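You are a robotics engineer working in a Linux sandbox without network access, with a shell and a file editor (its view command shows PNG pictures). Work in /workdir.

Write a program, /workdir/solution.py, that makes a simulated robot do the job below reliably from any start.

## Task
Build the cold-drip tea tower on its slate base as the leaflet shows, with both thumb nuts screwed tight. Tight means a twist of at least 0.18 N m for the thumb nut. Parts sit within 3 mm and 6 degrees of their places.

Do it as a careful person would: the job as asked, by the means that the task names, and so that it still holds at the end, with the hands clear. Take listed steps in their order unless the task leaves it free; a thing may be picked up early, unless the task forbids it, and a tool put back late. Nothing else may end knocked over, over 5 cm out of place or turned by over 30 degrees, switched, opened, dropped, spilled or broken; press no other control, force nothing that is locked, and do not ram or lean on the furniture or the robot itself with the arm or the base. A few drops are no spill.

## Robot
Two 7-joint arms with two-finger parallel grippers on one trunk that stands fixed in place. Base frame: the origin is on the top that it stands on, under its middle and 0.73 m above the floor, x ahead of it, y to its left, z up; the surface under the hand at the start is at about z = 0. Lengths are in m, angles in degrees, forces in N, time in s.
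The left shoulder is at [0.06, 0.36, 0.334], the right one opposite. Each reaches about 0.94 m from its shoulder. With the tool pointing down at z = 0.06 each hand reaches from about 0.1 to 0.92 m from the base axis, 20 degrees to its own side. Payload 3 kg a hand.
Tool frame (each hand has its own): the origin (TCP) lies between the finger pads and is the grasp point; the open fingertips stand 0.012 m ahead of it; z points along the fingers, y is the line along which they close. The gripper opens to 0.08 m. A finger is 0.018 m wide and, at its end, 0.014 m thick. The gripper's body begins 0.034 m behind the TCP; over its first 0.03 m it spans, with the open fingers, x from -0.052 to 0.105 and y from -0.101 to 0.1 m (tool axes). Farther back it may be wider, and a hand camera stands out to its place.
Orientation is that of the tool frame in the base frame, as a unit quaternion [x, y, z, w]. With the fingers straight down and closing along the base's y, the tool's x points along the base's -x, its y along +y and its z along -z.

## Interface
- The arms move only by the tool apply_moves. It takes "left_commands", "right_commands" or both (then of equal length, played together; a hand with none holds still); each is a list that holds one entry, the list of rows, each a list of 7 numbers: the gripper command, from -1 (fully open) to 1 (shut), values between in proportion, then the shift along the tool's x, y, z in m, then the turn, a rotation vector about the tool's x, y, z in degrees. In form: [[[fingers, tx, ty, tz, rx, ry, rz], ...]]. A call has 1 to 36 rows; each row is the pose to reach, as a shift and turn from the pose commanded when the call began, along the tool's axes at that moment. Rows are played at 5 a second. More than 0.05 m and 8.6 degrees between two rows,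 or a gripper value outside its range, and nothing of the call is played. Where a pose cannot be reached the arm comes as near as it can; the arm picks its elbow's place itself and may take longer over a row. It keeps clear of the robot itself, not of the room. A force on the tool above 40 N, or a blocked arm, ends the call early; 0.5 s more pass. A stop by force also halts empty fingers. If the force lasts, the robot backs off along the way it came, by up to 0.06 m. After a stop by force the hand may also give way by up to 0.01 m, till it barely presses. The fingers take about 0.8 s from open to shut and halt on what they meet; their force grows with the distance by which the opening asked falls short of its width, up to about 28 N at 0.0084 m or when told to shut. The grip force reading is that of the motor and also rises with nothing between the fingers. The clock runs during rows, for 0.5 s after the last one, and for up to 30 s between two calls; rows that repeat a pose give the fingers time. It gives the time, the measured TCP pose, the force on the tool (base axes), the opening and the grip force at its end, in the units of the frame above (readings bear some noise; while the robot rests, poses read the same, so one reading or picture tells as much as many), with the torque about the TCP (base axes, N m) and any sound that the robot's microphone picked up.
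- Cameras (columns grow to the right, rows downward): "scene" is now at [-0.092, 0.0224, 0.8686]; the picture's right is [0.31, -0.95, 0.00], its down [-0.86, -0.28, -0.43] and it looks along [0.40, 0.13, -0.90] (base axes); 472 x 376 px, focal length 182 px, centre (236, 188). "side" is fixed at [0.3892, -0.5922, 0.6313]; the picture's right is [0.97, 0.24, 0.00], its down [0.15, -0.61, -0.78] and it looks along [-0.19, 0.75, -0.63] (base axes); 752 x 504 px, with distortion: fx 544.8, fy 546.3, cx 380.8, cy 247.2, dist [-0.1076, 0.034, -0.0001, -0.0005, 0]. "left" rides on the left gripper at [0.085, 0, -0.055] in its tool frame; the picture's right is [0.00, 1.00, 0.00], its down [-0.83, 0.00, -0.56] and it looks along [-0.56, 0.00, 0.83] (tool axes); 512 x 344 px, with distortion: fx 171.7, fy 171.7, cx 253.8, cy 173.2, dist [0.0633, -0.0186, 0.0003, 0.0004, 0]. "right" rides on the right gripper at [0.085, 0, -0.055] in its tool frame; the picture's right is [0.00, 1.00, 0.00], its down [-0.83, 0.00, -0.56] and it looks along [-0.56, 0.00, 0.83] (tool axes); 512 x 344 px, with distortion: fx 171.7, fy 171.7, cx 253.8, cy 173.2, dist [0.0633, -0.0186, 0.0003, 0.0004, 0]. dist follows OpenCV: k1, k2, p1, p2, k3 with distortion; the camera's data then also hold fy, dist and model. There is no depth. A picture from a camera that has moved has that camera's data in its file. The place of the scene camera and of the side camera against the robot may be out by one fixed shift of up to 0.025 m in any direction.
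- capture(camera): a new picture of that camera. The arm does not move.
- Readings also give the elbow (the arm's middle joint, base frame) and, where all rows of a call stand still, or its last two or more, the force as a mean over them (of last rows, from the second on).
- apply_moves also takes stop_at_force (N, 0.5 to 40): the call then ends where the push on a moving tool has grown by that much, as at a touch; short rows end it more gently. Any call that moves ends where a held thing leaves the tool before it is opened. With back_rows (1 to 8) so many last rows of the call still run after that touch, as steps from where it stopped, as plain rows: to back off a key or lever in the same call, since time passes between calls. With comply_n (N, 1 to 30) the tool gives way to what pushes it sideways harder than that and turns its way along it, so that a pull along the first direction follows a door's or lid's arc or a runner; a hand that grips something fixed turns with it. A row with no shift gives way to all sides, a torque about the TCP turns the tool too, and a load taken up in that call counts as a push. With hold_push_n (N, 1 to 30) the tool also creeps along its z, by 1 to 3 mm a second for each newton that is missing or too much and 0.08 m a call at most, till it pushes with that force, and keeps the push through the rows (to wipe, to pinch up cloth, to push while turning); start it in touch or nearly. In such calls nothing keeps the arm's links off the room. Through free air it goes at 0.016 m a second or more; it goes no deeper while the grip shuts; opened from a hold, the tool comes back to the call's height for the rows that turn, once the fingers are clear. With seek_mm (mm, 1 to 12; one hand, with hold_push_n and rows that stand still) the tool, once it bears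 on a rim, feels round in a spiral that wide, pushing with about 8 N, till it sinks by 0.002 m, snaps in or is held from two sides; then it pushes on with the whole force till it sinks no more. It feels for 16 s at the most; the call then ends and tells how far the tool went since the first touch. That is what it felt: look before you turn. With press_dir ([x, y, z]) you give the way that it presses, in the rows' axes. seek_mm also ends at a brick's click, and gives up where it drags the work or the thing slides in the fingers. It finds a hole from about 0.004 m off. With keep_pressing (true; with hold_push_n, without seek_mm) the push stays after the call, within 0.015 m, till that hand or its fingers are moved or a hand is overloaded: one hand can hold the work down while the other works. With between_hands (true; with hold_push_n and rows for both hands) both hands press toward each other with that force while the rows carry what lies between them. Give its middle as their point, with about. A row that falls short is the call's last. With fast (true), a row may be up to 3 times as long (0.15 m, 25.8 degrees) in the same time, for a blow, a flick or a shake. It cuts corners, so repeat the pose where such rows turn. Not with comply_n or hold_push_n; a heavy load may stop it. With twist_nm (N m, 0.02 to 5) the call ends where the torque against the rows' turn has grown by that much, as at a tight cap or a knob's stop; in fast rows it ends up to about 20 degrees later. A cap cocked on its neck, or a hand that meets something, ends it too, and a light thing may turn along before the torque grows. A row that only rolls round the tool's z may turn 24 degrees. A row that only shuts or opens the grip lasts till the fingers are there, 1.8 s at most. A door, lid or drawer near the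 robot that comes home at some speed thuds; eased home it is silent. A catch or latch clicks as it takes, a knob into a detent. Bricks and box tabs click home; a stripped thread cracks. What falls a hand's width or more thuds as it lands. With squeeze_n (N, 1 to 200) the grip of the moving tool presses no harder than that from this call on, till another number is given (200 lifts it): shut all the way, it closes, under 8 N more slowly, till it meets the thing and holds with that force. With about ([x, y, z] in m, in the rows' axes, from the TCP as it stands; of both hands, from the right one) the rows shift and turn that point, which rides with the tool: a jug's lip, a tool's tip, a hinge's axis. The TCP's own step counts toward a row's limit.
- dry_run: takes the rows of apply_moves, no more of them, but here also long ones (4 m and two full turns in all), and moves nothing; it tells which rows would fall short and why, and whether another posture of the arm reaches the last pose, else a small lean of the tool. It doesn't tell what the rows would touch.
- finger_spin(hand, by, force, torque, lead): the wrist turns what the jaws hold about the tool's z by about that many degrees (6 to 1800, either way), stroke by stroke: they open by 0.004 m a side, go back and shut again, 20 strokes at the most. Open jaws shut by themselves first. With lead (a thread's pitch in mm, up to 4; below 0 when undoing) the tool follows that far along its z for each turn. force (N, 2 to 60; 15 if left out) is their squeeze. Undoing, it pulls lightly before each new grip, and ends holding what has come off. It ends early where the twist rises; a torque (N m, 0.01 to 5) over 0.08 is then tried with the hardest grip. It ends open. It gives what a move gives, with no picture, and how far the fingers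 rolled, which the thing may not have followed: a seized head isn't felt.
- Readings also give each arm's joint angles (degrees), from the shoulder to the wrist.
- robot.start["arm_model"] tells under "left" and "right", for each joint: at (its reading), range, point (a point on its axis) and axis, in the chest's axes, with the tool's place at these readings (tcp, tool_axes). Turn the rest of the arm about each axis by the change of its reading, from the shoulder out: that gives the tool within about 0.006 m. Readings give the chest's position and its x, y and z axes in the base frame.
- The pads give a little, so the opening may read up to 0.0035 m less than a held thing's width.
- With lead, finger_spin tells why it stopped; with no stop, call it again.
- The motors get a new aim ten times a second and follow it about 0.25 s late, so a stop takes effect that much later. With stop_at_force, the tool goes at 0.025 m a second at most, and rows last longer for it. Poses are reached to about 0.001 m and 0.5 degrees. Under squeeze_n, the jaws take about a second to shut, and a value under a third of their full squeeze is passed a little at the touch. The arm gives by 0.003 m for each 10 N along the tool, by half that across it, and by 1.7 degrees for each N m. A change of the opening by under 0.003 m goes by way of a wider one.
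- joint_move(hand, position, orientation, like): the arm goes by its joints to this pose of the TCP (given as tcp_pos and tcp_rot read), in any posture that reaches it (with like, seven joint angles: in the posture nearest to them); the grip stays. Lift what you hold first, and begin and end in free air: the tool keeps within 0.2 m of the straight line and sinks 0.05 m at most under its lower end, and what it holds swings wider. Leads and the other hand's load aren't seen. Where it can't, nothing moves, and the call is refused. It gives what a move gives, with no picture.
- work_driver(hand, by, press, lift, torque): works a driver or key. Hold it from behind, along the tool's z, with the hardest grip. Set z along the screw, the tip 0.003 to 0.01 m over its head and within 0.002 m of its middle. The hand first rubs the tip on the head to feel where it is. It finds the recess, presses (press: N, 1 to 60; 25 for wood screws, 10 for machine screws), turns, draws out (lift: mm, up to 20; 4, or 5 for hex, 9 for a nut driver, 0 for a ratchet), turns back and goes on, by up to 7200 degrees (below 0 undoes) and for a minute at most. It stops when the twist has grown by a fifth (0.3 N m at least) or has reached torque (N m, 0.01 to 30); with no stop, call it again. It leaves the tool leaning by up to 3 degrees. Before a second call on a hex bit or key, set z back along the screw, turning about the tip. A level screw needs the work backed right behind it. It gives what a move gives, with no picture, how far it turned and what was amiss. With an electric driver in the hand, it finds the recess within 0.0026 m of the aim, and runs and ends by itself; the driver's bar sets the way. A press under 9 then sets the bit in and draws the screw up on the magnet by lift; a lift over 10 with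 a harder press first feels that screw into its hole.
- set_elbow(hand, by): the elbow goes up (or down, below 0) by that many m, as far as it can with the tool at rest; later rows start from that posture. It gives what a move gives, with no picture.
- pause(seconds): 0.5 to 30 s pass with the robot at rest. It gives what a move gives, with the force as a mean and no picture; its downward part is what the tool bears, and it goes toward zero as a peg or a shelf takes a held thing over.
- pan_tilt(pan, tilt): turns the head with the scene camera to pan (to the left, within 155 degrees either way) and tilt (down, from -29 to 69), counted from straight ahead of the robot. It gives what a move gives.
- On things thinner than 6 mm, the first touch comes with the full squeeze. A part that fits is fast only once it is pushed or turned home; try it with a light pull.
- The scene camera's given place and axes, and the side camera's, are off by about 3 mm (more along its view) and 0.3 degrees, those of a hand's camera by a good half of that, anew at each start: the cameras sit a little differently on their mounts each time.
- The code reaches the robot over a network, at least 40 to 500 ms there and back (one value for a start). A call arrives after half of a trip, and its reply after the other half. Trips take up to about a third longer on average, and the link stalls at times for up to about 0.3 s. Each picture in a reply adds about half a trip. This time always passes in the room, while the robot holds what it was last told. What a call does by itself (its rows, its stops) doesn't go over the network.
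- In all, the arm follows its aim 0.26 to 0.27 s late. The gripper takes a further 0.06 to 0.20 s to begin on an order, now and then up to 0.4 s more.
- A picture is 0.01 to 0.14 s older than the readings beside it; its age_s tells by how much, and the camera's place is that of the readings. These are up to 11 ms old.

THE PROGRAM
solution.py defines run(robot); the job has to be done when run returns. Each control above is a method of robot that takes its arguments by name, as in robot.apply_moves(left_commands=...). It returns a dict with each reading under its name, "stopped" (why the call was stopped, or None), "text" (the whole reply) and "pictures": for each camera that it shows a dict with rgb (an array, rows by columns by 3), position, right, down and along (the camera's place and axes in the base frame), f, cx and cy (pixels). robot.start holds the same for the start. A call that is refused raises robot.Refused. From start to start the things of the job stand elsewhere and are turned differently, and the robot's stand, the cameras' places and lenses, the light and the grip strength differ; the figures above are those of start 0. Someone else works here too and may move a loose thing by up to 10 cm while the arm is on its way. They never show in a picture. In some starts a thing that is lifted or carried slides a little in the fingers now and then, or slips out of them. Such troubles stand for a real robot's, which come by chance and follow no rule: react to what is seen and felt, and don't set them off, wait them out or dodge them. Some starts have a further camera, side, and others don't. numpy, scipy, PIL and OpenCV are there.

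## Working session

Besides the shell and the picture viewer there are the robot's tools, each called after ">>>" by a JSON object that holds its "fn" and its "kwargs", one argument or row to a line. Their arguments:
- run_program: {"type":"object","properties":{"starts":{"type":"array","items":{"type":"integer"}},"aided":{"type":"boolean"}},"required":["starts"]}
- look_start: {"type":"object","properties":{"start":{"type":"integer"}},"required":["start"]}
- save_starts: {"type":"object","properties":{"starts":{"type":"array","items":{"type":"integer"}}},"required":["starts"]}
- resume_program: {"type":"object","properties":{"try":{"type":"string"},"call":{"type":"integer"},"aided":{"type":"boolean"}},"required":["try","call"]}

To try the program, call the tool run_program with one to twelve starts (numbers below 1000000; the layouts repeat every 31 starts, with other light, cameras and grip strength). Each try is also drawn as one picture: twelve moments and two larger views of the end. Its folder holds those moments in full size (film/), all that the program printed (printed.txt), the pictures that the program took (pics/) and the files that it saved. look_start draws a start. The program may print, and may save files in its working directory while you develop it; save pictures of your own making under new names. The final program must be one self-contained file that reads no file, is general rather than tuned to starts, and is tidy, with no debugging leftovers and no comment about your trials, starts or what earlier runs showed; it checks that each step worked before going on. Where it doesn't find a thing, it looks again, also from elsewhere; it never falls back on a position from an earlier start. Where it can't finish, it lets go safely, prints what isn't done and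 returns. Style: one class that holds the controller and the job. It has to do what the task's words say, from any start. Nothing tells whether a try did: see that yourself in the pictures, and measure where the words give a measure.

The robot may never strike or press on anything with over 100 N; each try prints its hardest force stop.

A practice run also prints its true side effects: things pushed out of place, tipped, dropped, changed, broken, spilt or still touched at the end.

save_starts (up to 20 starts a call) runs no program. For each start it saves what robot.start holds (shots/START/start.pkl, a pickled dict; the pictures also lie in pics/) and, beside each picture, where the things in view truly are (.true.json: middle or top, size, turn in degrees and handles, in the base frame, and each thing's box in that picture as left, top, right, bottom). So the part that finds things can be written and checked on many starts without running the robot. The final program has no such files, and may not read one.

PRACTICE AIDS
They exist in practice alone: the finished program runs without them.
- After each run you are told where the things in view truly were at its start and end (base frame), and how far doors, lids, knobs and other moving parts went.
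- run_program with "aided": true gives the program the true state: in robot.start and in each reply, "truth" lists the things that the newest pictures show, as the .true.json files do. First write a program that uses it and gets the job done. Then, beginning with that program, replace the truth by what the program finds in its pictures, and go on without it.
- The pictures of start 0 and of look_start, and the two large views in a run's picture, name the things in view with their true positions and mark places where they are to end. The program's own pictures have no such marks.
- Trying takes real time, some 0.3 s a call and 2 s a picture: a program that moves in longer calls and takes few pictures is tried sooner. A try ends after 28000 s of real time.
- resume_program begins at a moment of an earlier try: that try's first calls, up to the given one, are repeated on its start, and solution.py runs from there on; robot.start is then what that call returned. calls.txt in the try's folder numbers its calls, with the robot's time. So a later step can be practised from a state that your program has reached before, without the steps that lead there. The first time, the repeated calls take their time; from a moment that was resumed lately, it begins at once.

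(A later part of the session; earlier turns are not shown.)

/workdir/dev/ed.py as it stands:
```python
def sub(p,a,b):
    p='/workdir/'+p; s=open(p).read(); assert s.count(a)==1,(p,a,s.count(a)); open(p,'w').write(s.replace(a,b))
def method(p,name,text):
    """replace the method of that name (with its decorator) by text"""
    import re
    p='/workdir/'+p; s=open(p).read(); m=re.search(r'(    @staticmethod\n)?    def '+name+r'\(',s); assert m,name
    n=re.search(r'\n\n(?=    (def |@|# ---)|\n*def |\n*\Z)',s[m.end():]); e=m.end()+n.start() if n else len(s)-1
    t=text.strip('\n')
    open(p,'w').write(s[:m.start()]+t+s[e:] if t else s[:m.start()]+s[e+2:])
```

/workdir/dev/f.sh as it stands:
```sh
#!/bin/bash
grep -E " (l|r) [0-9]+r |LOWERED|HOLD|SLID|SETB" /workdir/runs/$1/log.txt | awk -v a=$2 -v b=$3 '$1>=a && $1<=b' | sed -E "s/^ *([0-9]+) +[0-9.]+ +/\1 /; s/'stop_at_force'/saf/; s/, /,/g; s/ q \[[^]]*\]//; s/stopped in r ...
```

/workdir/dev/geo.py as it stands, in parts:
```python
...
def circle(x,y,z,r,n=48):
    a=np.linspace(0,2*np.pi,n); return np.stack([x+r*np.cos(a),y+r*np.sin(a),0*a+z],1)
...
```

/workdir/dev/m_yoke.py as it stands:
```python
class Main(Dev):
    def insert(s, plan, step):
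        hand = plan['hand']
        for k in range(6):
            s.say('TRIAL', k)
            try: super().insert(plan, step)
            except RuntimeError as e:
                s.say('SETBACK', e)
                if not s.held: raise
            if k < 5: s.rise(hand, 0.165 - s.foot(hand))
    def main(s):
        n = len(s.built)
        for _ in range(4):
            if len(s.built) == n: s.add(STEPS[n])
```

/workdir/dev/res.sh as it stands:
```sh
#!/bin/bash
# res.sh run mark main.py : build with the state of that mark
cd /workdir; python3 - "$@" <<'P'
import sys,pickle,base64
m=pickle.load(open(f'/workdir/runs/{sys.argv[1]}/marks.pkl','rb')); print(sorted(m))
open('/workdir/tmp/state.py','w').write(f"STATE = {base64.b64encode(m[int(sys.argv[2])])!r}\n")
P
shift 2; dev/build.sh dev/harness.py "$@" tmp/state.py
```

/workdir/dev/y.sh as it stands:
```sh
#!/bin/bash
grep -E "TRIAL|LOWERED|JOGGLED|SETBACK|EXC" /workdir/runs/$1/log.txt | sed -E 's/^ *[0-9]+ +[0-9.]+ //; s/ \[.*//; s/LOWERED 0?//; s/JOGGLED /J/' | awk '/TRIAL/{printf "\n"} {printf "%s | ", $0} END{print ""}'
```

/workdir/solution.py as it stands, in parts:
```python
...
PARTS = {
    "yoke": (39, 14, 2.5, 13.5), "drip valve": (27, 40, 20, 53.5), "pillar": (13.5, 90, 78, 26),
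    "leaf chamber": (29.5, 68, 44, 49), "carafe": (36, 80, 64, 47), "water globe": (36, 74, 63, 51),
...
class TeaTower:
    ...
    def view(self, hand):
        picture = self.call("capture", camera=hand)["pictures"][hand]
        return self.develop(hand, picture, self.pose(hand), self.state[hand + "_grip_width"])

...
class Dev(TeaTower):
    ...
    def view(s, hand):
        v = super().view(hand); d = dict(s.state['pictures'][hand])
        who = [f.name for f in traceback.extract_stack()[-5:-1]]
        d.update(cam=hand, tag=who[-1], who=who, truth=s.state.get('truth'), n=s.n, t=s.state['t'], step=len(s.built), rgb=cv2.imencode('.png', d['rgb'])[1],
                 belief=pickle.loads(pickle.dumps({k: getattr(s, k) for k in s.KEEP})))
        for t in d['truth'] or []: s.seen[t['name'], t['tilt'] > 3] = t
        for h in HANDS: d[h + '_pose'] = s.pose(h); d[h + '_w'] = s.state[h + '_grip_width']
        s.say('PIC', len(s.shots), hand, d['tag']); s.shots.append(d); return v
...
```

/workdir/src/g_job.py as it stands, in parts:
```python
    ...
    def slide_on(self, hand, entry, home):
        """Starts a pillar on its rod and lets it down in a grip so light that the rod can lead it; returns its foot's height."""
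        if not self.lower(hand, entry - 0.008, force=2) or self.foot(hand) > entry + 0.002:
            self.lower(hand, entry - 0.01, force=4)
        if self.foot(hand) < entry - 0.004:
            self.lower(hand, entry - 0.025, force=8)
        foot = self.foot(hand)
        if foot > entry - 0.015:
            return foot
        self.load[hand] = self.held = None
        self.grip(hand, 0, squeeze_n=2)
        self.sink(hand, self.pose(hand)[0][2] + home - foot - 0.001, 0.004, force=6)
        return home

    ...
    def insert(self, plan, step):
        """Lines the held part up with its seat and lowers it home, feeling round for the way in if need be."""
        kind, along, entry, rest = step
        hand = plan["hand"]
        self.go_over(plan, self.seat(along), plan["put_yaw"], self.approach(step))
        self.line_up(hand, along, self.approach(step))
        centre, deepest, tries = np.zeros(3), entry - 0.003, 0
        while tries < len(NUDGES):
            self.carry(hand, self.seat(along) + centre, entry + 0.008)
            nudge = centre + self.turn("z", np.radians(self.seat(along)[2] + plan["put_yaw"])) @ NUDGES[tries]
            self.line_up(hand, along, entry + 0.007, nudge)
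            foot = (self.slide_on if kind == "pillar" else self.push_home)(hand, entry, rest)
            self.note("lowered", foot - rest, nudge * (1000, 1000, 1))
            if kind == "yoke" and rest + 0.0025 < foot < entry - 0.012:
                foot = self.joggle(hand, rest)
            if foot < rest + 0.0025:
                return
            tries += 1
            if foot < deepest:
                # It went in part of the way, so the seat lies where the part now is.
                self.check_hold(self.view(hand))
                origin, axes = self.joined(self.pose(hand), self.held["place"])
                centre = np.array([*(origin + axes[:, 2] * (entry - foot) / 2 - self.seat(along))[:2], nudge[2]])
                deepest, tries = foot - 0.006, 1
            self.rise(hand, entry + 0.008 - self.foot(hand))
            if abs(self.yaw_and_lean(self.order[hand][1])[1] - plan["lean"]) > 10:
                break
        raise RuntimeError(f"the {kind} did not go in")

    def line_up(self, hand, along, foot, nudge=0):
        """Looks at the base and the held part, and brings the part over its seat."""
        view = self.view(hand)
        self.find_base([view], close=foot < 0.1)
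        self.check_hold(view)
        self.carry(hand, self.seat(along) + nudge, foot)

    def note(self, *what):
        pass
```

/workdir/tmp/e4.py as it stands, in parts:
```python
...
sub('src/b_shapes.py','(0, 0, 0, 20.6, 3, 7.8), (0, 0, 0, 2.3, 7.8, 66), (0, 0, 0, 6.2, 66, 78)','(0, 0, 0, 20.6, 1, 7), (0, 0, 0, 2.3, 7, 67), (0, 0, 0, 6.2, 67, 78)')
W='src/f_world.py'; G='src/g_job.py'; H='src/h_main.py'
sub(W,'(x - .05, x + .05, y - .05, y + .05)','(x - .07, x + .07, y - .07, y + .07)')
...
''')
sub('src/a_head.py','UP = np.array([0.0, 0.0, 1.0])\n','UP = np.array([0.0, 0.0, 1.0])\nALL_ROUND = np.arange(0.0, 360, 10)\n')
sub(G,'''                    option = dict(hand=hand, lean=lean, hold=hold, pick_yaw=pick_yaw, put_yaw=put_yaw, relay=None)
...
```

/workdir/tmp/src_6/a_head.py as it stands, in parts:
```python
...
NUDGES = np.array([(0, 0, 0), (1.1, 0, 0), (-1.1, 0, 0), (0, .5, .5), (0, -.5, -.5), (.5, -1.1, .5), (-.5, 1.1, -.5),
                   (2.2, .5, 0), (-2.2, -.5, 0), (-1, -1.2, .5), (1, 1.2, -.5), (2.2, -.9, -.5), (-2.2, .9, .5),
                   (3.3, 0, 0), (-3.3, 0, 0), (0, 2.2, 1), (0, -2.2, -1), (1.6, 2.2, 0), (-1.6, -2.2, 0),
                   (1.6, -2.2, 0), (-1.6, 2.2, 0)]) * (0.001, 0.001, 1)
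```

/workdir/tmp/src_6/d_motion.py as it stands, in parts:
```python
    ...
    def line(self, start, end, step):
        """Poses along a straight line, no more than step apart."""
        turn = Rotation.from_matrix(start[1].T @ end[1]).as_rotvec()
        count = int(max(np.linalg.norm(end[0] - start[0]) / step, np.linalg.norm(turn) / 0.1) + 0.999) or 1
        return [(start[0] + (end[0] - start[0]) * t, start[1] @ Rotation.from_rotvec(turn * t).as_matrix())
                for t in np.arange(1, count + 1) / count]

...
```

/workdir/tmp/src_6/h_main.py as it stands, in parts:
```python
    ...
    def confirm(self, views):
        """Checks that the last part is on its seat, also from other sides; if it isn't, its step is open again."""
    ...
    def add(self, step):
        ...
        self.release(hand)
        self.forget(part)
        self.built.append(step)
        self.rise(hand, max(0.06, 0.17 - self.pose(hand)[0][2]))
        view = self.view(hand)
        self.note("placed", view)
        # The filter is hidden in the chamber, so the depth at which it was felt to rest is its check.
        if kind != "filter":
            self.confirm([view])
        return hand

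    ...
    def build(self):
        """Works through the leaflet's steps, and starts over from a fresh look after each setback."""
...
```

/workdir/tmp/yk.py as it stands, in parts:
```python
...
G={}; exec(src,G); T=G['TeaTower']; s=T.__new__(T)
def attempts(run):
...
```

```bash
cd /workdir && cat dev/m_rub.py; dev/f.sh 041_start114 20 66 | cut -c1-170
```

```text
class Main(Dev):
    def rub(s, hand, radius, turns, rows, yaw=0.0, **o):
        point, rot = s.order[hand]; foot = s.joined((point, rot), s.held['place'])[0]
        t = np.sqrt(np.arange(1, rows + 1) / rows); a = 2 * np.pi * turns * t
        poses = []
        for ti, ai in zip(t, a):
            sp = s.turn('z', np.radians(yaw * np.sin(2.6 * ai)))
            poses.append((foot + sp @ (point - foot) + radius * ti * np.array([np.cos(ai), np.sin(ai), 0]), sp @ rot))
        r = s.play(hand, poses, press_dir=(-rot[2]).tolist(), **o); s.order[hand] = s.pose(hand); return r
    def insert(s, plan, step):
        kind, along, entry, rest = step; hand = plan['hand']; rng = np.random.default_rng(1)
        s.go_over(plan, s.seat(along), plan['put_yaw'], s.approach(step)); s.line_up(hand, along, s.approach(step))
        for k in range(8):
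            s.carry(hand, s.seat(along), entry + .008); n = np.r_[rng.normal(0, .001, 2), 0] * (k > 0)
            s.line_up(hand, along, entry + .007, n)
            s.lower(hand, entry - .006, force=2); f0 = s.foot(hand)
            r = '-'
            if f0 > entry - .004:
                try: r = s.rub(hand, .003, 3, 36, .6 * (kind == 'yoke'), hold_push_n=2, **({'stop_at_force': 5} if k % 2 else {}))
                except s.robot.Refused as e: r = 'refused ' + str(e)
            f1 = s.foot(hand); f2 = s.push_home(hand, rest + .01, rest); s.check_hold(s.view(hand))
            s.say('RUB', mm(n), mm([f0 - rest, f1 - rest, f2 - rest]), r and r[:150])
            s.rise(hand, entry + .008 - s.foot(hand))
        raise RuntimeError('end')
    def main(s):
        s.add(STEPS[len(s.built)]); s.add(STEPS[len(s.built)])
21 HOLD thumb nut met 0.39 change [0.3,-0.2,-0.2] [-0.0,-0.0,0.0] err [-0.3,0.3,-0.6] tilt 0
22 l 1r  p [167.1,-33.2,181.6] [-35.0,0.1] F [-0.4,-0.5,-0.5] T [0.01,-0.01,-0.01] w 0.026 34.0  
23 l 2r  p [166.3,-33.7,162.6] [-34.9,-0.2] F [-0.1,0.4,-1.2] T [-0.01,-0.03,0.02] w 0.026 34.2  
24 HOLD thumb nut met 0.35 change [0.3,-0.3,-0.3] [-0.0,0.2,0.0] err [0.1,-0.2,0.4] tilt 0
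25 l 1r  p [167.1,-33.0,162.2] [-34.9,-0.3] F [0.7,0.6,-0.4] T [-0.03,-0.02,0.03] w 0.026 33.7  
26 l 7r {saf: 2} p [167.4,-33.6,154.7] [-35.0,-0.3] F [-1.3,0.0,-0.7] T [0.0,0.0,0.0] w 0.026 34.2 STOP 6
27 l 36r {'press_dir': [0.005719847390794284,-0.001804689795208679,0.9999820130585195],'hold_push_n': 2} p [167.4,-34.1,148.0] [-34.8,0.0] F [-11.4,0.
28 l 4r {saf: 4} p [167.4,-34.1,148.0] [-34.8,0.0] F [-3.6,0.0,0.4] T [0.0,0.03,-0.03] w 0.0257 34.5 STOP 2
29 HOLD thumb nut met 0.37 change [0.2,-0.2,0.2] [-0.0,-0.1,-0.0] err [0.1,-0.6,-0.2] tilt 0
30 l 2r  p [170.1,-33.9,160.1] [-34.8,0.3] F [-8.5,-1.0,-3.5] T [-0.09,0.05,0.0] w 0.0257 33.8  
31 l 1r  p [167.5,-33.4,167.1] [-34.8,-0.5] F [0.7,0.8,-1.2] T [0.0,-0.03,0.02] w 0.0257 34.0  
32 l 1r  p [167.6,-33.8,164.0] [-34.7,0.0] F [-0.4,0.8,-1.0] T [-0.01,0.0,0.01] w 0.0257 34.2  
33 HOLD thumb nut met 0.39 change [0.7,-0.4,-0.4] [-0.0,-0.1,-0.0] err [0.3,-0.3,-0.2] tilt 4
34 l 1r  p [162.4,-36.4,163.6] [-34.8,-0.1] F [-0.1,0.0,-1.0] T [-0.01,0.0,-0.03] w 0.0257 34.4  
35 l 7r {saf: 2} p [162.0,-35.2,154.3] [-34.8,-0.1] F [0.0,0.0,-0.6] T [0.0,0.0,0.04] w 0.0257 34.1 STOP 6
36 l 36r {'press_dir': [0.001310630413228763,-0.0025072059660696797,0.9999959980750741],'hold_push_n': 2,saf: 5} p [161.9,-35.3,154.4] [-34.8,-0.1] F 
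37 l 7r {saf: 4} p [162.0,-35.1,154.2] [-34.8,-0.1] F [-0.3,0.3,1.0] T [0.02,0.02,-0.01] w 0.0257 34.2 STOP 3
38 l 7r {saf: 4} p [163.0,-35.0,153.9] [-34.8,0.0] F [-1.2,1.5,1.2] T [0.04,-0.03,0.02] w 0.0257 33.6 STOP 2
39 HOLD thumb nut met 0.34 change [0.2,-0.4,-0.2] [-0.0,-0.1,-0.0] err [0.7,-0.5,-0.3] tilt 4
40 l 1r  p [161.6,-34.5,163.5] [-34.8,-0.1] F [-0.4,-0.2,-0.5] T [0.01,0.0,0.02] w 0.0257 34.0  
41 l 1r  p [160.7,-35.5,164.0] [-34.8,-0.1] F [-0.6,0.8,0.1] T [0.04,0.0,-0.01] w 0.0257 34.3  
42 HOLD thumb nut met 0.32 change [0.9,-0.4,-0.6] [-0.0,-0.0,-0.0] err [0.4,-0.0,-0.2] tilt 4
43 l 1r  p [160.7,-35.2,162.0] [-34.8,0.0] F [0.6,-0.1,-0.7] T [-0.01,0.02,-0.02] w 0.0257 34.3  
44 l 7r {saf: 2} p [161.9,-34.4,149.9] [-34.8,-0.1] F [0.6,0.8,-1.5] T [-0.01,-0.02,-0.03] w 0.0257 34.5 STOP 7
45 l 5r {saf: 4} p [161.6,-34.9,148.4] [-34.8,-0.1] F [0.0,0.0,0.1] T [-0.02,0.01,0.03] w 0.0257 33.6 STOP 3
46 HOLD thumb nut met 0.29 change [0.0,-0.2,-0.4] [-0.0,-0.2,-0.0] err [0.3,-0.4,0.2] tilt 0
47 l 2r  p [160.8,-35.7,159.6] [-34.7,0.1] F [1.1,-0.1,-11.8] T [-0.19,0.23,0.03] w 0.0257 34.5  
48 l 1r  p [161.8,-35.6,164.0] [-34.7,-0.2] F [0.4,0.4,-12.9] T [-0.21,0.24,0.01] w 0.0257 33.9  
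49 HOLD thumb nut met 0.29 change [0.6,-0.3,-1.1] [-0.0,-0.1,0.0] err [1.6,-0.1,-0.2] tilt 8
50 l 1r  p [156.7,-35.4,165.8] [-34.7,-0.4] F [-0.3,0.4,-0.7] T [0.03,0.02,-0.01] w 0.0257 34.4  
51 l 1r  p [155.9,-35.3,162.2] [-34.7,-0.1] F [0.2,-0.4,-0.7] T [-0.03,0.01,0.01] w 0.0257 34.4  
52 l 7r {saf: 2} p [154.8,-33.9,156.6] [-34.7,-0.1] F [-0.5,0.5,0.2] T [0.01,0.04,0.0] w 0.0257 34.2 STOP 5
53 l 36r {'press_dir': [0.0025039192431089764,0.0013129089726437331,0.99999600332124],'hold_push_n': 2,saf: 5} p [156.1,-32.9,156.5] [-34.7,-0.1] F [-
54 l 8r {saf: 4} p [156.3,-33.5,156.5] [-34.7,-0.1] F [0.7,0.7,0.4] T [0.01,-0.01,0.0] w 0.0257 34.7 STOP 3
55 l 8r {saf: 4} p [156.3,-33.6,156.5] [-34.7,-0.1] F [-0.4,0.8,0.1] T [-0.02,-0.02,0.02] w 0.0257 33.7 STOP 2
56 HOLD thumb nut met 0.40 change [0.6,-0.1,-1.4] [-0.0,0.0,0.0] err [0.0,-0.1,1.3] tilt 8
57 l 1r  p [156.2,-32.8,164.6] [-34.7,-0.1] F [-0.6,-0.1,0.1] T [-0.01,-0.03,0.02] w 0.0257 33.9  
58 l 1r  p [156.4,-34.6,164.0] [-34.7,-0.1] F [-0.5,0.0,-1.7] T [-0.03,-0.02,-0.01] w 0.0257 33.9  
59 HOLD thumb nut met 0.45 change [0.2,-0.2,-1.6] [-0.0,0.2,-0.0] err [0.1,-0.1,0.8] tilt 8
60 l 1r  p [150.1,-34.6,162.6] [-34.7,-0.1] F [0.7,-0.2,-1.4] T [0.01,0.01,0.0] w 0.0257 34.1  
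61 l 7r {saf: 2} p [150.3,-35.9,152.4] [-34.7,-0.1] F [0.3,0.8,-1.1] T [-0.02,-0.01,0.01] w 0.0257 34.5 STOP 7
62 l 36r {'press_dir': [0.0025039192431089764,0.0013129089726437331,0.99999600332124],'hold_push_n': 2} p [150.0,-35.9,150.0] [-34.8,-0.2] F [-9.4,-1.
63 l 5r {saf: 4} p [149.9,-36.0,150.0] [-34.8,-0.2] F [0.1,-0.5,1.0] T [-0.05,-0.1,-0.01] w 0.0257 34.2 STOP 2
64 l 5r {saf: 4} p [149.9,-36.0,150.0] [-34.8,-0.3] F [-0.4,0.0,0.3] T [-0.05,-0.04,0.0] w 0.0257 33.7 STOP 2
65 HOLD thumb nut met 0.36 change [0.3,-0.3,-1.4] [-0.0,0.0,0.0] err [0.6,-0.5,0.8] tilt 7
66 l 1r  p [149.8,-35.7,164.0] [-34.8,-0.2] F [-0.9,0.1,-1.1] T [0.02,0.0,0.05] w 0.0257 33.9  
```

```bash
cd /workdir && python3 - <<'P'
import sys; sys.path.insert(0,'dev')
from ed import *
sub('src/g_job.py','''        centre, deepest, tries = np.zeros(3), entry - 0.003, 0
''','''        centre, deepest, tries = np.zeros(3), entry - 0.003, 0
        # The yoke has to meet two rods at once, so it feels in finer steps.
        nudges = NUDGES * (0.65 if kind == "yoke" else 1)
''')
sub('src/g_job.py',"@ NUDGES[tries]","@ nudges[tries]")
sub('src/g_job.py',"while tries < len(NUDGES)","while tries < len(nudges)")
P
dev/res.sh 040_start93 136 dev/m_yoke.py >/dev/null
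```

```text
(no output)
```

>>> {"fn": "resume_program", "kwargs": {
  "try": "040_start93",
  "call": 136,
  "aided": true
}}

```text
start 93: the program ran to its end; ended at 915 s after 435 calls; force stops 0; side effects: none; picture: runs/044_start93/film.png
truly, at the start (base frame, m): slate base middle [0.312, 0.151, 0.07], turned 3.0 degrees; carafe middle [0.395, 0.427, 0.04], turned 48.0 degrees; pillar middle [0.485, 0.234, 0.045], turned -172.0 degrees; pillar middle [0.32, -0.097, 0.045], turned 85.0 degrees; yoke middle [0.407, 0.312, 0.007], turned -3.0 degrees; leaf chamber middle [0.209, 0.353, 0.034], turned 102.0 degrees; filter middle [0.097, 0.07, 0.039], turned 20.0 degrees; drip valve middle [0.319, -0.002, 0.02], turned 145.0 degrees; water globe middle [0.475, 0.122, 0.037], turned -102.0 degrees; globe lid middle [0.432, -0.155, 0.014], turned 94.0 degrees; thumb nut middle [0.155, 0.198, 0.011], turned 64.0 degrees; thumb nut middle [0.18, -0.154, 0.011], turned -154.0 degrees; leaflet middle [0.645, 0.164, 0.133], turned -92.0 degrees
truly, at the end (base frame, m): slate base middle [0.312, 0.151, 0.07], turned 3.0 degrees; carafe middle [0.312, 0.151, 0.06], turned 2.0 degrees; pillar middle [0.243, 0.146, 0.065], turned -161.0 degrees; pillar middle [0.382, 0.155, 0.065], turned 45.0 degrees; yoke middle [0.312, 0.151, 0.117], turned 3.0 degrees; leaf chamber middle [0.209, 0.353, 0.034], turned 102.0 degrees; filter middle [0.097, 0.07, 0.039], turned 20.0 degrees; drip valve middle [0.319, -0.002, 0.02], turned 145.0 degrees; water globe middle [0.475, 0.122, 0.037], turned -102.0 degrees; globe lid middle [0.432, -0.155, 0.014], turned 94.0 degrees; thumb nut middle [0.155, 0.198, 0.011], turned 64.0 degrees; thumb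 nut middle [0.18, -0.154, 0.011], turned -154.0 degrees; leaflet middle [0.645, 0.164, 0.133], turned -92.0 degrees
built 4 cpu 12
```

```bash
cd /workdir && dev/y.sh 044_start93
```

```text
TRIAL 0 | .0286 | .0286 | .0296 | .0294 | .0003 | 
TRIAL 1 | .0285 | .0289 | .0287 | .0288 | .029 | .0297 | .0284 | .0296 | .008 | J0 -0.0 | 
TRIAL 2 | .028 | .0295 | .0292 | .0289 | .0291 | .03 | .0291 | .0298 | .0286 | .0287 | .0285 | .0286 | .0291 | .0297 | .0291 | .0294 | .0005 | 
TRIAL 3 | .029 | .0291 | .0282 | .0292 | .029 | .0286 | .0285 | .0294 | .0289 | .0292 | .0293 | .0297 | .0289 | .0296 | .0293 | .0295 | .0008 | 
TRIAL 4 | .0294 | .0284 | .0295 | .0294 | .0291 | .0293 | .0286 | .0301 | .0296 | .0299 | .0296 | .029 | .0292 | .0303 | .0286 | .0285 | .0284 | .029 | .0295 | .0302 | .0293 | SETBACK the yoke did not go in | 
TRIAL 5 | .0294 | .0293 | .0296 | .0289 | .0289 | .0288 | .0012 | 
```

```bash
cd /workdir && cat > tmp/yk2.py <<'P'
import sys; sys.path.insert(0,'/workdir/tmp')
from yk import *
import cv2
np.set_printoptions(suppress=True,precision=1,linewidth=200)
a=np.vstack([attempts('/workdir/runs/'+r) for r in ('043_start93','044_start93')])
print(a[a[:,4]<25][:,1:5])
im=np.full((500,1500,3),255,np.uint8)
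for k,(i,j,si,sj) in enumerate(((1,2,80,80),(1,3,80,160),(2,3,80,160))):
    cv2.line(im,(500*k+250,0),(500*k+250,500),(0,0,0)); cv2.line(im,(500*k,250),(500*k+490,250),(0,0,0))
    for r in a:
        t=np.clip((r[4]-28)/2,0,1)
        cv2.circle(im,(int(500*k+250+r[i]*si),int(250-r[j]*sj)),8 if r[4]<25 else 5,(0,180,0) if r[4]<25 else (int(255*t),0,int(255*(1-t))),-1)
cv2.imwrite('/workdir/tmp/yk.png',im)
P
OMP_NUM_THREADS=1 python3 tmp/yk2.py; dev/f.sh 044_start93 95 135 | cut -c1-130
```

```text
[[-0.3 -0.5 -0.3  0.7]
 [-0.2 -1.   0.1  0.2]
 [-0.4 -0.8 -0.   0.4]
 [-0.5 -0.2 -0.5  0.3]
 [-0.7 -1.  -0.4  8. ]
 [ 0.5 -1.4 -0.7  0.5]
 [ 0.3 -0.9 -0.6  0.8]
 [-0.7 -0.6 -0.5  1.2]]
95 r 9r {saf: 4} p [299.2,178.9,126.5] [24.8,-0.5] F [0.2,1.3,-1.3] T [0.01,-0.03,-0.01] w 0.0138 31.9 STOP 7
96 r 5r {saf: 4} p [299.7,179.6,124.1] [24.7,-0.4] F [-0.8,0.1,0.5] T [0.01,-0.04,0.0] w 0.0138 31.9 STOP 4
97 r 4r  p [301.8,179.0,180.8] [24.8,-0.0] F [-0.1,-0.1,-0.6] T [0.04,0.03,-0.01] w 0.0138 32.1  
98 r 4r  p [299.0,180.1,178.9] [23.8,-0.2] F [-1.4,-0.2,-0.8] T [0.01,0.0,0.04] w 0.0138 32.0  
100 HOLD yoke met 0.60 change [-0.4,-0.2,0.1] [0.0,0.5,0.0] err [0.7,-0.7,0.3] tilt 1
101 r 1r  p [300.0,180.8,178.3] [25.2,-0.5] F [-0.1,-0.4,-0.6] T [0.01,0.01,-0.01] w 0.0138 32.2  
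102 r 2r  p [298.8,180.7,160.6] [25.3,-0.5] F [0.7,-0.3,-0.3] T [0.06,0.01,0.0] w 0.0138 32.3  
103 HOLD yoke met 0.68 change [0.2,0.5,-0.0] [0.1,0.1,0.0] err [0.0,-0.6,0.6] tilt 0
104 r 1r  p [299.0,181.0,159.9] [25.3,-0.9] F [0.6,-0.6,0.8] T [0.0,-0.02,-0.01] w 0.0138 31.7  
105 r 8r {saf: 2} p [299.4,179.6,152.0] [25.2,-0.9] F [0.8,1.1,0.1] T [0.0,0.01,-0.03] w 0.0138 31.7 STOP 6
105 LOWERED 0.028 [0. 0. 0.]
106 r 1r  p [299.2,179.5,160.9] [25.2,-0.9] F [0.0,-0.2,-0.4] T [0.02,0.01,0.01] w 0.0138 32.1  
107 r 1r  p [299.4,179.5,160.6] [25.2,-0.4] F [-0.2,-0.4,-1.1] T [-0.04,0.01,0.0] w 0.0138 31.7  
108 HOLD yoke met 0.68 change [-0.1,-0.6,0.3] [-0.0,-0.2,0.1] err [-0.3,-0.3,0.5] tilt 0
109 r 1r  p [299.9,180.8,159.6] [25.3,-0.4] F [0.1,-0.1,-0.4] T [-0.01,0.0,-0.02] w 0.0138 32.2  
110 r 8r {saf: 2} p [300.4,180.0,153.2] [25.2,-0.5] F [-0.3,0.3,0.7] T [-0.03,-0.08,0.03] w 0.0138 32.0 STOP 5
110 LOWERED 0.0295 [0.6537 0.2897 0.    ]
111 r 1r  p [300.9,180.7,159.2] [25.2,-0.4] F [-0.5,0.6,-0.6] T [0.04,-0.03,-0.02] w 0.0138 32.4  
112 r 1r  p [299.9,180.6,160.5] [24.7,-0.5] F [0.3,-1.0,-0.9] T [0.0,0.02,-0.01] w 0.0138 31.7  
113 HOLD yoke met 0.66 change [0.1,0.3,-0.3] [0.1,0.1,0.0] err [-0.1,-0.9,0.7] tilt 0
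114 r 1r  p [298.3,181.3,159.8] [25.2,-0.4] F [-0.7,0.6,0.2] T [0.0,-0.03,0.01] w 0.0138 32.5  
115 r 8r {saf: 2} p [298.8,179.7,153.2] [25.3,-0.4] F [0.4,-0.4,0.1] T [0.0,0.03,0.01] w 0.0138 31.8 STOP 5
115 LOWERED 0.0292 [-0.6552 -0.2862  0.    ]
116 r 1r  p [297.9,179.7,161.6] [25.3,-0.4] F [0.3,-0.6,-1.1] T [0.0,0.01,-0.02] w 0.0138 32.0  
117 r 1r  p [297.9,179.7,161.4] [25.3,-0.9] F [-0.5,-0.8,0.6] T [-0.02,-0.04,0.02] w 0.0138 31.5  
118 HOLD yoke met 0.69 change [0.1,0.3,0.2] [0.1,0.0,-0.1] err [0.4,-1.4,0.4] tilt 0
119 r 1r  p [297.9,181.2,160.1] [25.3,-0.9] F [-0.1,0.1,-1.0] T [0.05,0.02,0.02] w 0.0138 31.9  
120 r 8r {saf: 2} p [299.4,180.7,152.7] [25.2,-0.9] F [0.0,-0.1,0.9] T [-0.01,-0.06,-0.02] w 0.0138 32.1 STOP 6
120 LOWERED 0.0289 [-0.1322  0.2969  0.325 ]
121 r 1r  p [299.4,180.7,161.2] [25.2,-0.9] F [-0.3,0.3,-1.5] T [0.03,0.03,0.02] w 0.0138 32.0  
122 r 1r  p [299.4,180.8,161.0] [25.7,-0.9] F [0.3,-0.1,-0.6] T [0.03,-0.02,0.02] w 0.0138 31.7  
123 HOLD yoke met 0.69 change [-0.3,-0.5,-0.2] [-0.1,-0.0,0.1] err [0.2,0.0,0.4] tilt 0
124 r 1r  p [299.6,180.7,160.7] [25.2,-0.3] F [0.7,-0.5,-0.4] T [-0.01,0.0,0.02] w 0.0138 32.1  
125 r 8r {saf: 2} p [299.8,180.8,152.9] [25.2,-0.4] F [-0.4,0.6,0.1] T [0.04,-0.02,0.02] w 0.0138 31.9 STOP 6
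125 LOWERED 0.0291 [ 0.1319 -0.297  -0.325 ]
126 r 1r  p [300.3,179.9,161.0] [25.2,-0.3] F [0.0,0.4,-0.8] T [0.02,0.0,-0.01] w 0.0138 32.0  
127 r 1r  p [299.4,179.7,160.4] [25.2,-0.9] F [0.3,0.2,-0.4] T [0.04,-0.01,-0.01] w 0.0138 32.0  
128 HOLD yoke met 0.69 change [0.0,0.1,0.4] [0.1,-0.1,0.0] err [-0.3,-0.6,0.3] tilt 1
129 r 1r  p [299.7,178.7,160.2] [25.2,-0.9] F [1.0,0.7,0.1] T [0.0,0.03,0.0] w 0.0138 31.8  
130 r 8r {saf: 2} p [299.0,178.4,153.6] [25.2,-0.9] F [0.7,0.5,0.8] T [-0.01,0.0,0.0] w 0.0138 32.4 STOP 6
130 LOWERED 0.03 [ 0.5865 -0.5224  0.325 ]
131 r 1r  p [299.0,178.8,159.1] [25.2,-0.9] F [-0.1,0.0,0.0] T [0.03,0.05,-0.03] w 0.0138 31.8  
132 r 1r  p [299.1,180.5,160.3] [25.2,-0.3] F [-1.1,-0.8,0.2] T [-0.03,-0.02,-0.02] w 0.0138 32.3  
133 HOLD yoke met 0.66 change [0.2,-0.4,-0.9] [0.2,0.3,-0.0] err [0.3,0.2,0.9] tilt 0
134 r 1r  p [298.8,181.2,159.8] [25.2,-0.3] F [-0.2,-0.6,-0.5] T [0.05,-0.01,0.03] w 0.0138 32.2  
135 r 8r {saf: 2} p [299.1,181.4,153.4] [25.2,-0.4] F [-0.4,0.3,-1.0] T [-0.02,-0.04,0.01] w 0.0138 31.7 STOP 5
135 LOWERED 0.0291 [-0.5867  0.5221 -0.325 ]
```

View /workdir/tmp/yk.png

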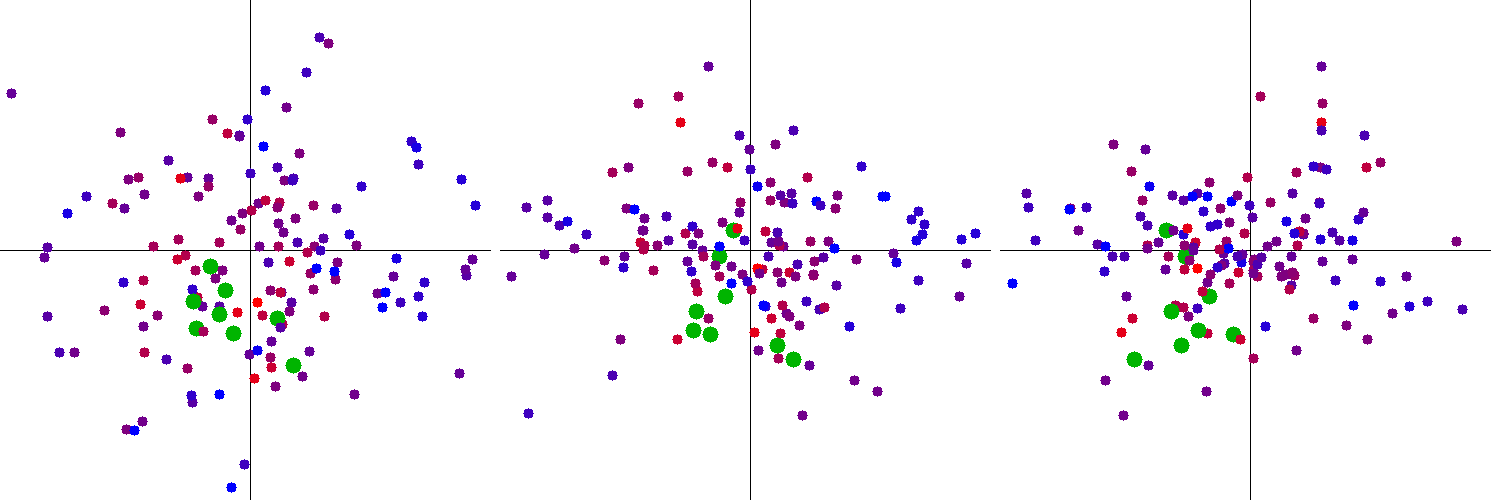

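```bash
cd /workdir && cat > tmp/pat.py <<'P'
import sys; sys.path.insert(0,'/workdir/tmp')
from yk import *
N=G['NUDGES']*(1000,1000,1); rng=np.random.default_rng(0)
def prior(n): return rng.normal(size=(n,3))*(.7,.7,.28)*np.where(rng.random((n,1))<.2,1.6,1)
def noise(n): return rng.uniform(-1,1,(n,3))*(.7,.7,.25)+rng.normal(size=(n,3))*(.25,.25,.08)
def dist(d): return np.hypot(d[...,0],abs(d[...,1])+1.22*abs(d[...,2]))
def ev(L,e,c=1.0):
    ok=np.array([dist(n+noise(len(e))-e)<c for n in L]); f=1-np.maximum.accumulate(ok).mean(1); return f
E=prior(20000); E93=np.tile((-.3,-.9,-.45),(4000,1))
def rep(name,L):
    f=ev(L,E); g=ev(L,E93); print(name,len(L),f[[0,2,5,10,20,-1]].round(3),g[[5,10,20,-1]].round(2))
rep('now',N); rep('.65',N*.65); rep('.8',N*.8)
grid=np.stack(np.meshgrid(np.arange(-2.4,2.5,.3),np.arange(-2.4,2.5,.3),np.arange(-.9,1,.15)),-1).reshape(-1,3)
P=prior(3000); pr=np.mean([dist(grid[:,None]+noise(len(P))[None]-P[None])<1 for _ in range(12)],0).astype(np.float32)
w=np.ones(len(P)); L=[]
for k in range(40):
    i=np.argmax(pr@w); L.append(grid[i]); w*=1-pr[i]
rep('greedy',np.array(L)); print(np.round(L,2).tolist())
for st in (1.0,1.2):
    g=np.array([(x,(a+b)/2,(a-b)/2.44) for x in range(-2,3) for a in range(-2,3) for b in range(-2,3)])*st
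    g=g[np.argsort(np.linalg.norm(g/(.7,.7,.3),axis=1),kind='stable')][:40]; rep(f'grid{st}',g)
P
OMP_NUM_THREADS=1 python3 tmp/pat.py
```

```text
now 21 [0.702 0.506 0.355 0.264 0.233 0.233] [0.27 0.27 0.27 0.27]
.65 21 [0.701 0.46  0.31  0.191 0.1   0.1  ] [0.35 0.29 0.11 0.11]
.8 21 [0.701 0.475 0.319 0.202 0.138 0.138] [0.31 0.29 0.21 0.21]
greedy 40 [0.7   0.45  0.296 0.18  0.091 0.039] [0.4  0.23 0.05 0.02]
[[-0.0, -0.0, 0.0], [-0.0, 0.3, 0.0], [-0.0, -0.6, 0.0], [-0.3, 0.6, 0.0], [0.6, -0.3, 0.0], [-1.2, -0.3, 0.0], [0.6, 0.6, 0.0], [-0.3, -1.2, 0.0], [-0.9, 0.9, 0.0], [1.2, -0.6, -0.15], [0.6, 1.2, 0.0], [-0.9, -0.6, -0.15], [-0.6, -0.3, 0.6], [0.6, -1.2, 0.15], [-0.6, 0.6, -0.45], [1.2, 0.3, 0.15], [-0.6, 1.5, 0.0], [-1.5, -0.0, 0.0], [0.3, -0.6, -0.6], [-0.0, -1.8, 0.0], [0.3, 0.3, 0.6], [0.9, 1.2, -0.3], [1.5, -0.6, 0.3], [-1.2, -0.6, -0.45], [-1.5, 0.9, 0.3], [-0.9, -0.9, 0.45], [0.6, 1.8, 0.0], [1.2, -1.5, -0.15], [1.5, 0.3, -0.3], [-1.2, 1.5, -0.15], [-1.2, -1.2, -0.6], [-0.3, 0.6, -0.75], [-0.3, -0.0, 0.75], [-0.0, -2.1, 0.3], [-2.1, 0.3, -0.3], [1.5, 0.6, 0.3], [1.2, -1.5, 0.6], [-0.3, 1.2, 0.45], [-1.8, -0.6, 0.15], [1.2, -0.6, -0.45]]
grid1.0 40 [0.704 0.505 0.305 0.184 0.092 0.039] [0.17 0.11 0.05 0.01]
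grid1.2 40 [0.698 0.525 0.33  0.197 0.097 0.053] [0.16 0.12 0.07 0.03]
```

```bash
cd /workdir && cat >> tmp/pat.py <<'P'
print('---')
rep('.65x5',np.tile(N*.65,(5,1))); rep('nowx5',np.tile(N,(5,1)))
g=np.array([(x,(a+b)/2,(a-b)/2.44) for x in range(-2,3) for a in range(-2,3) for b in range(-2,3)])
g=g[np.argsort(np.linalg.norm(g*(1,1,2.3),axis=1),kind='stable')]
for n in (27,35,45): rep(f'grid{n}x4',np.tile(g[:n],(4,1)))
print(g[:45].round(1).tolist())
P
OMP_NUM_THREADS=1 python3 tmp/pat.py | sed -n '/---/,$p'
```

```text
---
.65x5 105 [0.7   0.465 0.312 0.191 0.101 0.02 ] [0.33 0.27 0.1  0.  ]
nowx5 105 [0.704 0.507 0.352 0.261 0.23  0.017] [0.28 0.28 0.28 0.  ]
grid27x4 108 [0.698 0.502 0.307 0.183 0.09  0.021] [0.17 0.11 0.05 0.  ]
grid35x4 140 [0.705 0.503 0.307 0.179 0.087 0.013] [0.17 0.11 0.04 0.  ]
grid45x4 180 [0.7   0.502 0.304 0.183 0.091 0.01 ] [0.17 0.11 0.05 0.  ]
[[0.0, 0.0, 0.0], [-1.0, 0.0, 0.0], [0.0, -1.0, 0.0], [0.0, 1.0, 0.0], [1.0, 0.0, 0.0], [0.0, -0.5, -0.4], [0.0, -0.5, 0.4], [0.0, 0.5, -0.4], [0.0, 0.5, 0.4], [-1.0, -1.0, 0.0], [-1.0, 1.0, 0.0], [1.0, -1.0, 0.0], [1.0, 1.0, 0.0], [-1.0, -0.5, -0.4], [-1.0, -0.5, 0.4], [-1.0, 0.5, -0.4], [-1.0, 0.5, 0.4], [1.0, -0.5, -0.4], [1.0, -0.5, 0.4], [1.0, 0.5, -0.4], [1.0, 0.5, 0.4], [0.0, -1.5, -0.4], [0.0, -1.5, 0.4], [0.0, 1.5, -0.4], [0.0, 1.5, 0.4], [0.0, 0.0, -0.8], [0.0, 0.0, 0.8], [-2.0, 0.0, 0.0], [0.0, -2.0, 0.0], [0.0, 2.0, 0.0], [2.0, 0.0, 0.0], [-1.0, -1.5, -0.4], [-1.0, -1.5, 0.4], [-1.0, 1.5, -0.4], [-1.0, 1.5, 0.4], [1.0, -1.5, -0.4], [1.0, -1.5, 0.4], [1.0, 1.5, -0.4], [1.0, 1.5, 0.4], [-1.0, 0.0, -0.8], [-1.0, 0.0, 0.8], [0.0, -1.0, -0.8], [0.0, -1.0, 0.8], [0.0, 1.0, -0.8], [0.0, 1.0, 0.8]]
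```

```bash
cd /workdir && python3 - <<'P'
import sys; sys.path.insert(0,'dev')
from ed import *
sub('src/g_job.py','''        # The yoke has to meet two rods at once, so it feels in finer steps.
        nudges = NUDGES * (0.65 if kind == "yoke" else 1)
''','''        # The yoke has to meet two rods at once, so it begins in finer steps.
        nudges = np.vstack([0.65 * NUDGES, NUDGES]) if kind == "yoke" else NUDGES
''')
sub('src/a_head.py','"pillar": (13.5, 90, 78, 26)','"pillar": (13.5, 90, 74, 26)')
sub('src/g_job.py','home - foot - 0.001, 0.004, force=6)','home - foot + 0.001, 0.004, force=6)')
sub('src/h_main.py','''        view = self.view(hand)
        self.note("placed", view)
''','')
sub('src/h_main.py','''            self.confirm([view])
        return hand''','''            self.confirm([self.view(hand)])
            self.note("placed")
        return hand''')
P
cat > dev/final.sh <<'P'
#!/bin/bash
cd /workdir; dev/build.sh src/z_run.py.txt; python3 - <<'Q'
import re
s=open('/workdir/solution.py').read()
s=s.replace('\n    def note(self, *what):\n        pass\n','')
s=re.sub(r'^ *self\.note\(.*\n','',s,flags=re.M)
open('/workdir/solution.py','w').write(s); compile(s,'s','exec'); print(len(s.splitlines()),'lines', 'note(' in s)
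Q
P
chmod +x dev/final.sh; dev/final.sh; python3 -m pyflakes solution.py 2>&1 | head; grep -n "open(\|truth\|pickle" solution.py
```

```text
1605 lines False
python3.13: No module named pyflakes
Traceback (most recent call last):
  File "<stdin>", line 8, in <module>
  File "/workdir/dev/ed.py", line 2, in sub
    p='/workdir/'+p; s=open(p).read(); assert s.count(a)==1,(p,a,s.count(a)); open(p,'w').write(s.replace(a,b))
                                              ^^^^^^^^^^^^^
AssertionError: ('/workdir/src/a_head.py', '"pillar": (13.5, 90, 78, 26)', 0)
```

```bash
cd /workdir && grep -n '"pillar": (13' src/*.py; grep -n "nudges" src/g_job.py
```

```text
src/b_shapes.py:4:    "yoke": (39, 14, 2.5, 13.5), "drip valve": (27, 40, 20, 53.5), "pillar": (13.5, 90, 78, 26),
371:        nudges = np.vstack([0.65 * NUDGES, NUDGES]) if kind == "yoke" else NUDGES
372:        while tries < len(nudges):
374:            nudge = centre + self.turn("z", np.radians(self.seat(along)[2] + plan["put_yaw"])) @ nudges[tries]
```

```bash
cd /workdir && python3 - <<'P'
import sys; sys.path.insert(0,'dev')
from ed import *
sub('src/b_shapes.py','"pillar": (13.5, 90, 78, 26)','"pillar": (13.5, 90, 74, 26)')
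sub('src/g_job.py','home - foot - 0.001, 0.004, force=6)','home - foot + 0.001, 0.004, force=6)')
sub('src/h_main.py','''        view = self.view(hand)
        self.note("placed", view)
''','')
sub('src/h_main.py','''            self.confirm([view])
        return hand''','''            self.confirm([self.view(hand)])
            self.note("placed")
        return hand''')
P
dev/final.sh; grep -n "open(\|truth\|pickle" solution.py; cp solution.py tmp/final_1.py
```

```text
1604 lines False
```

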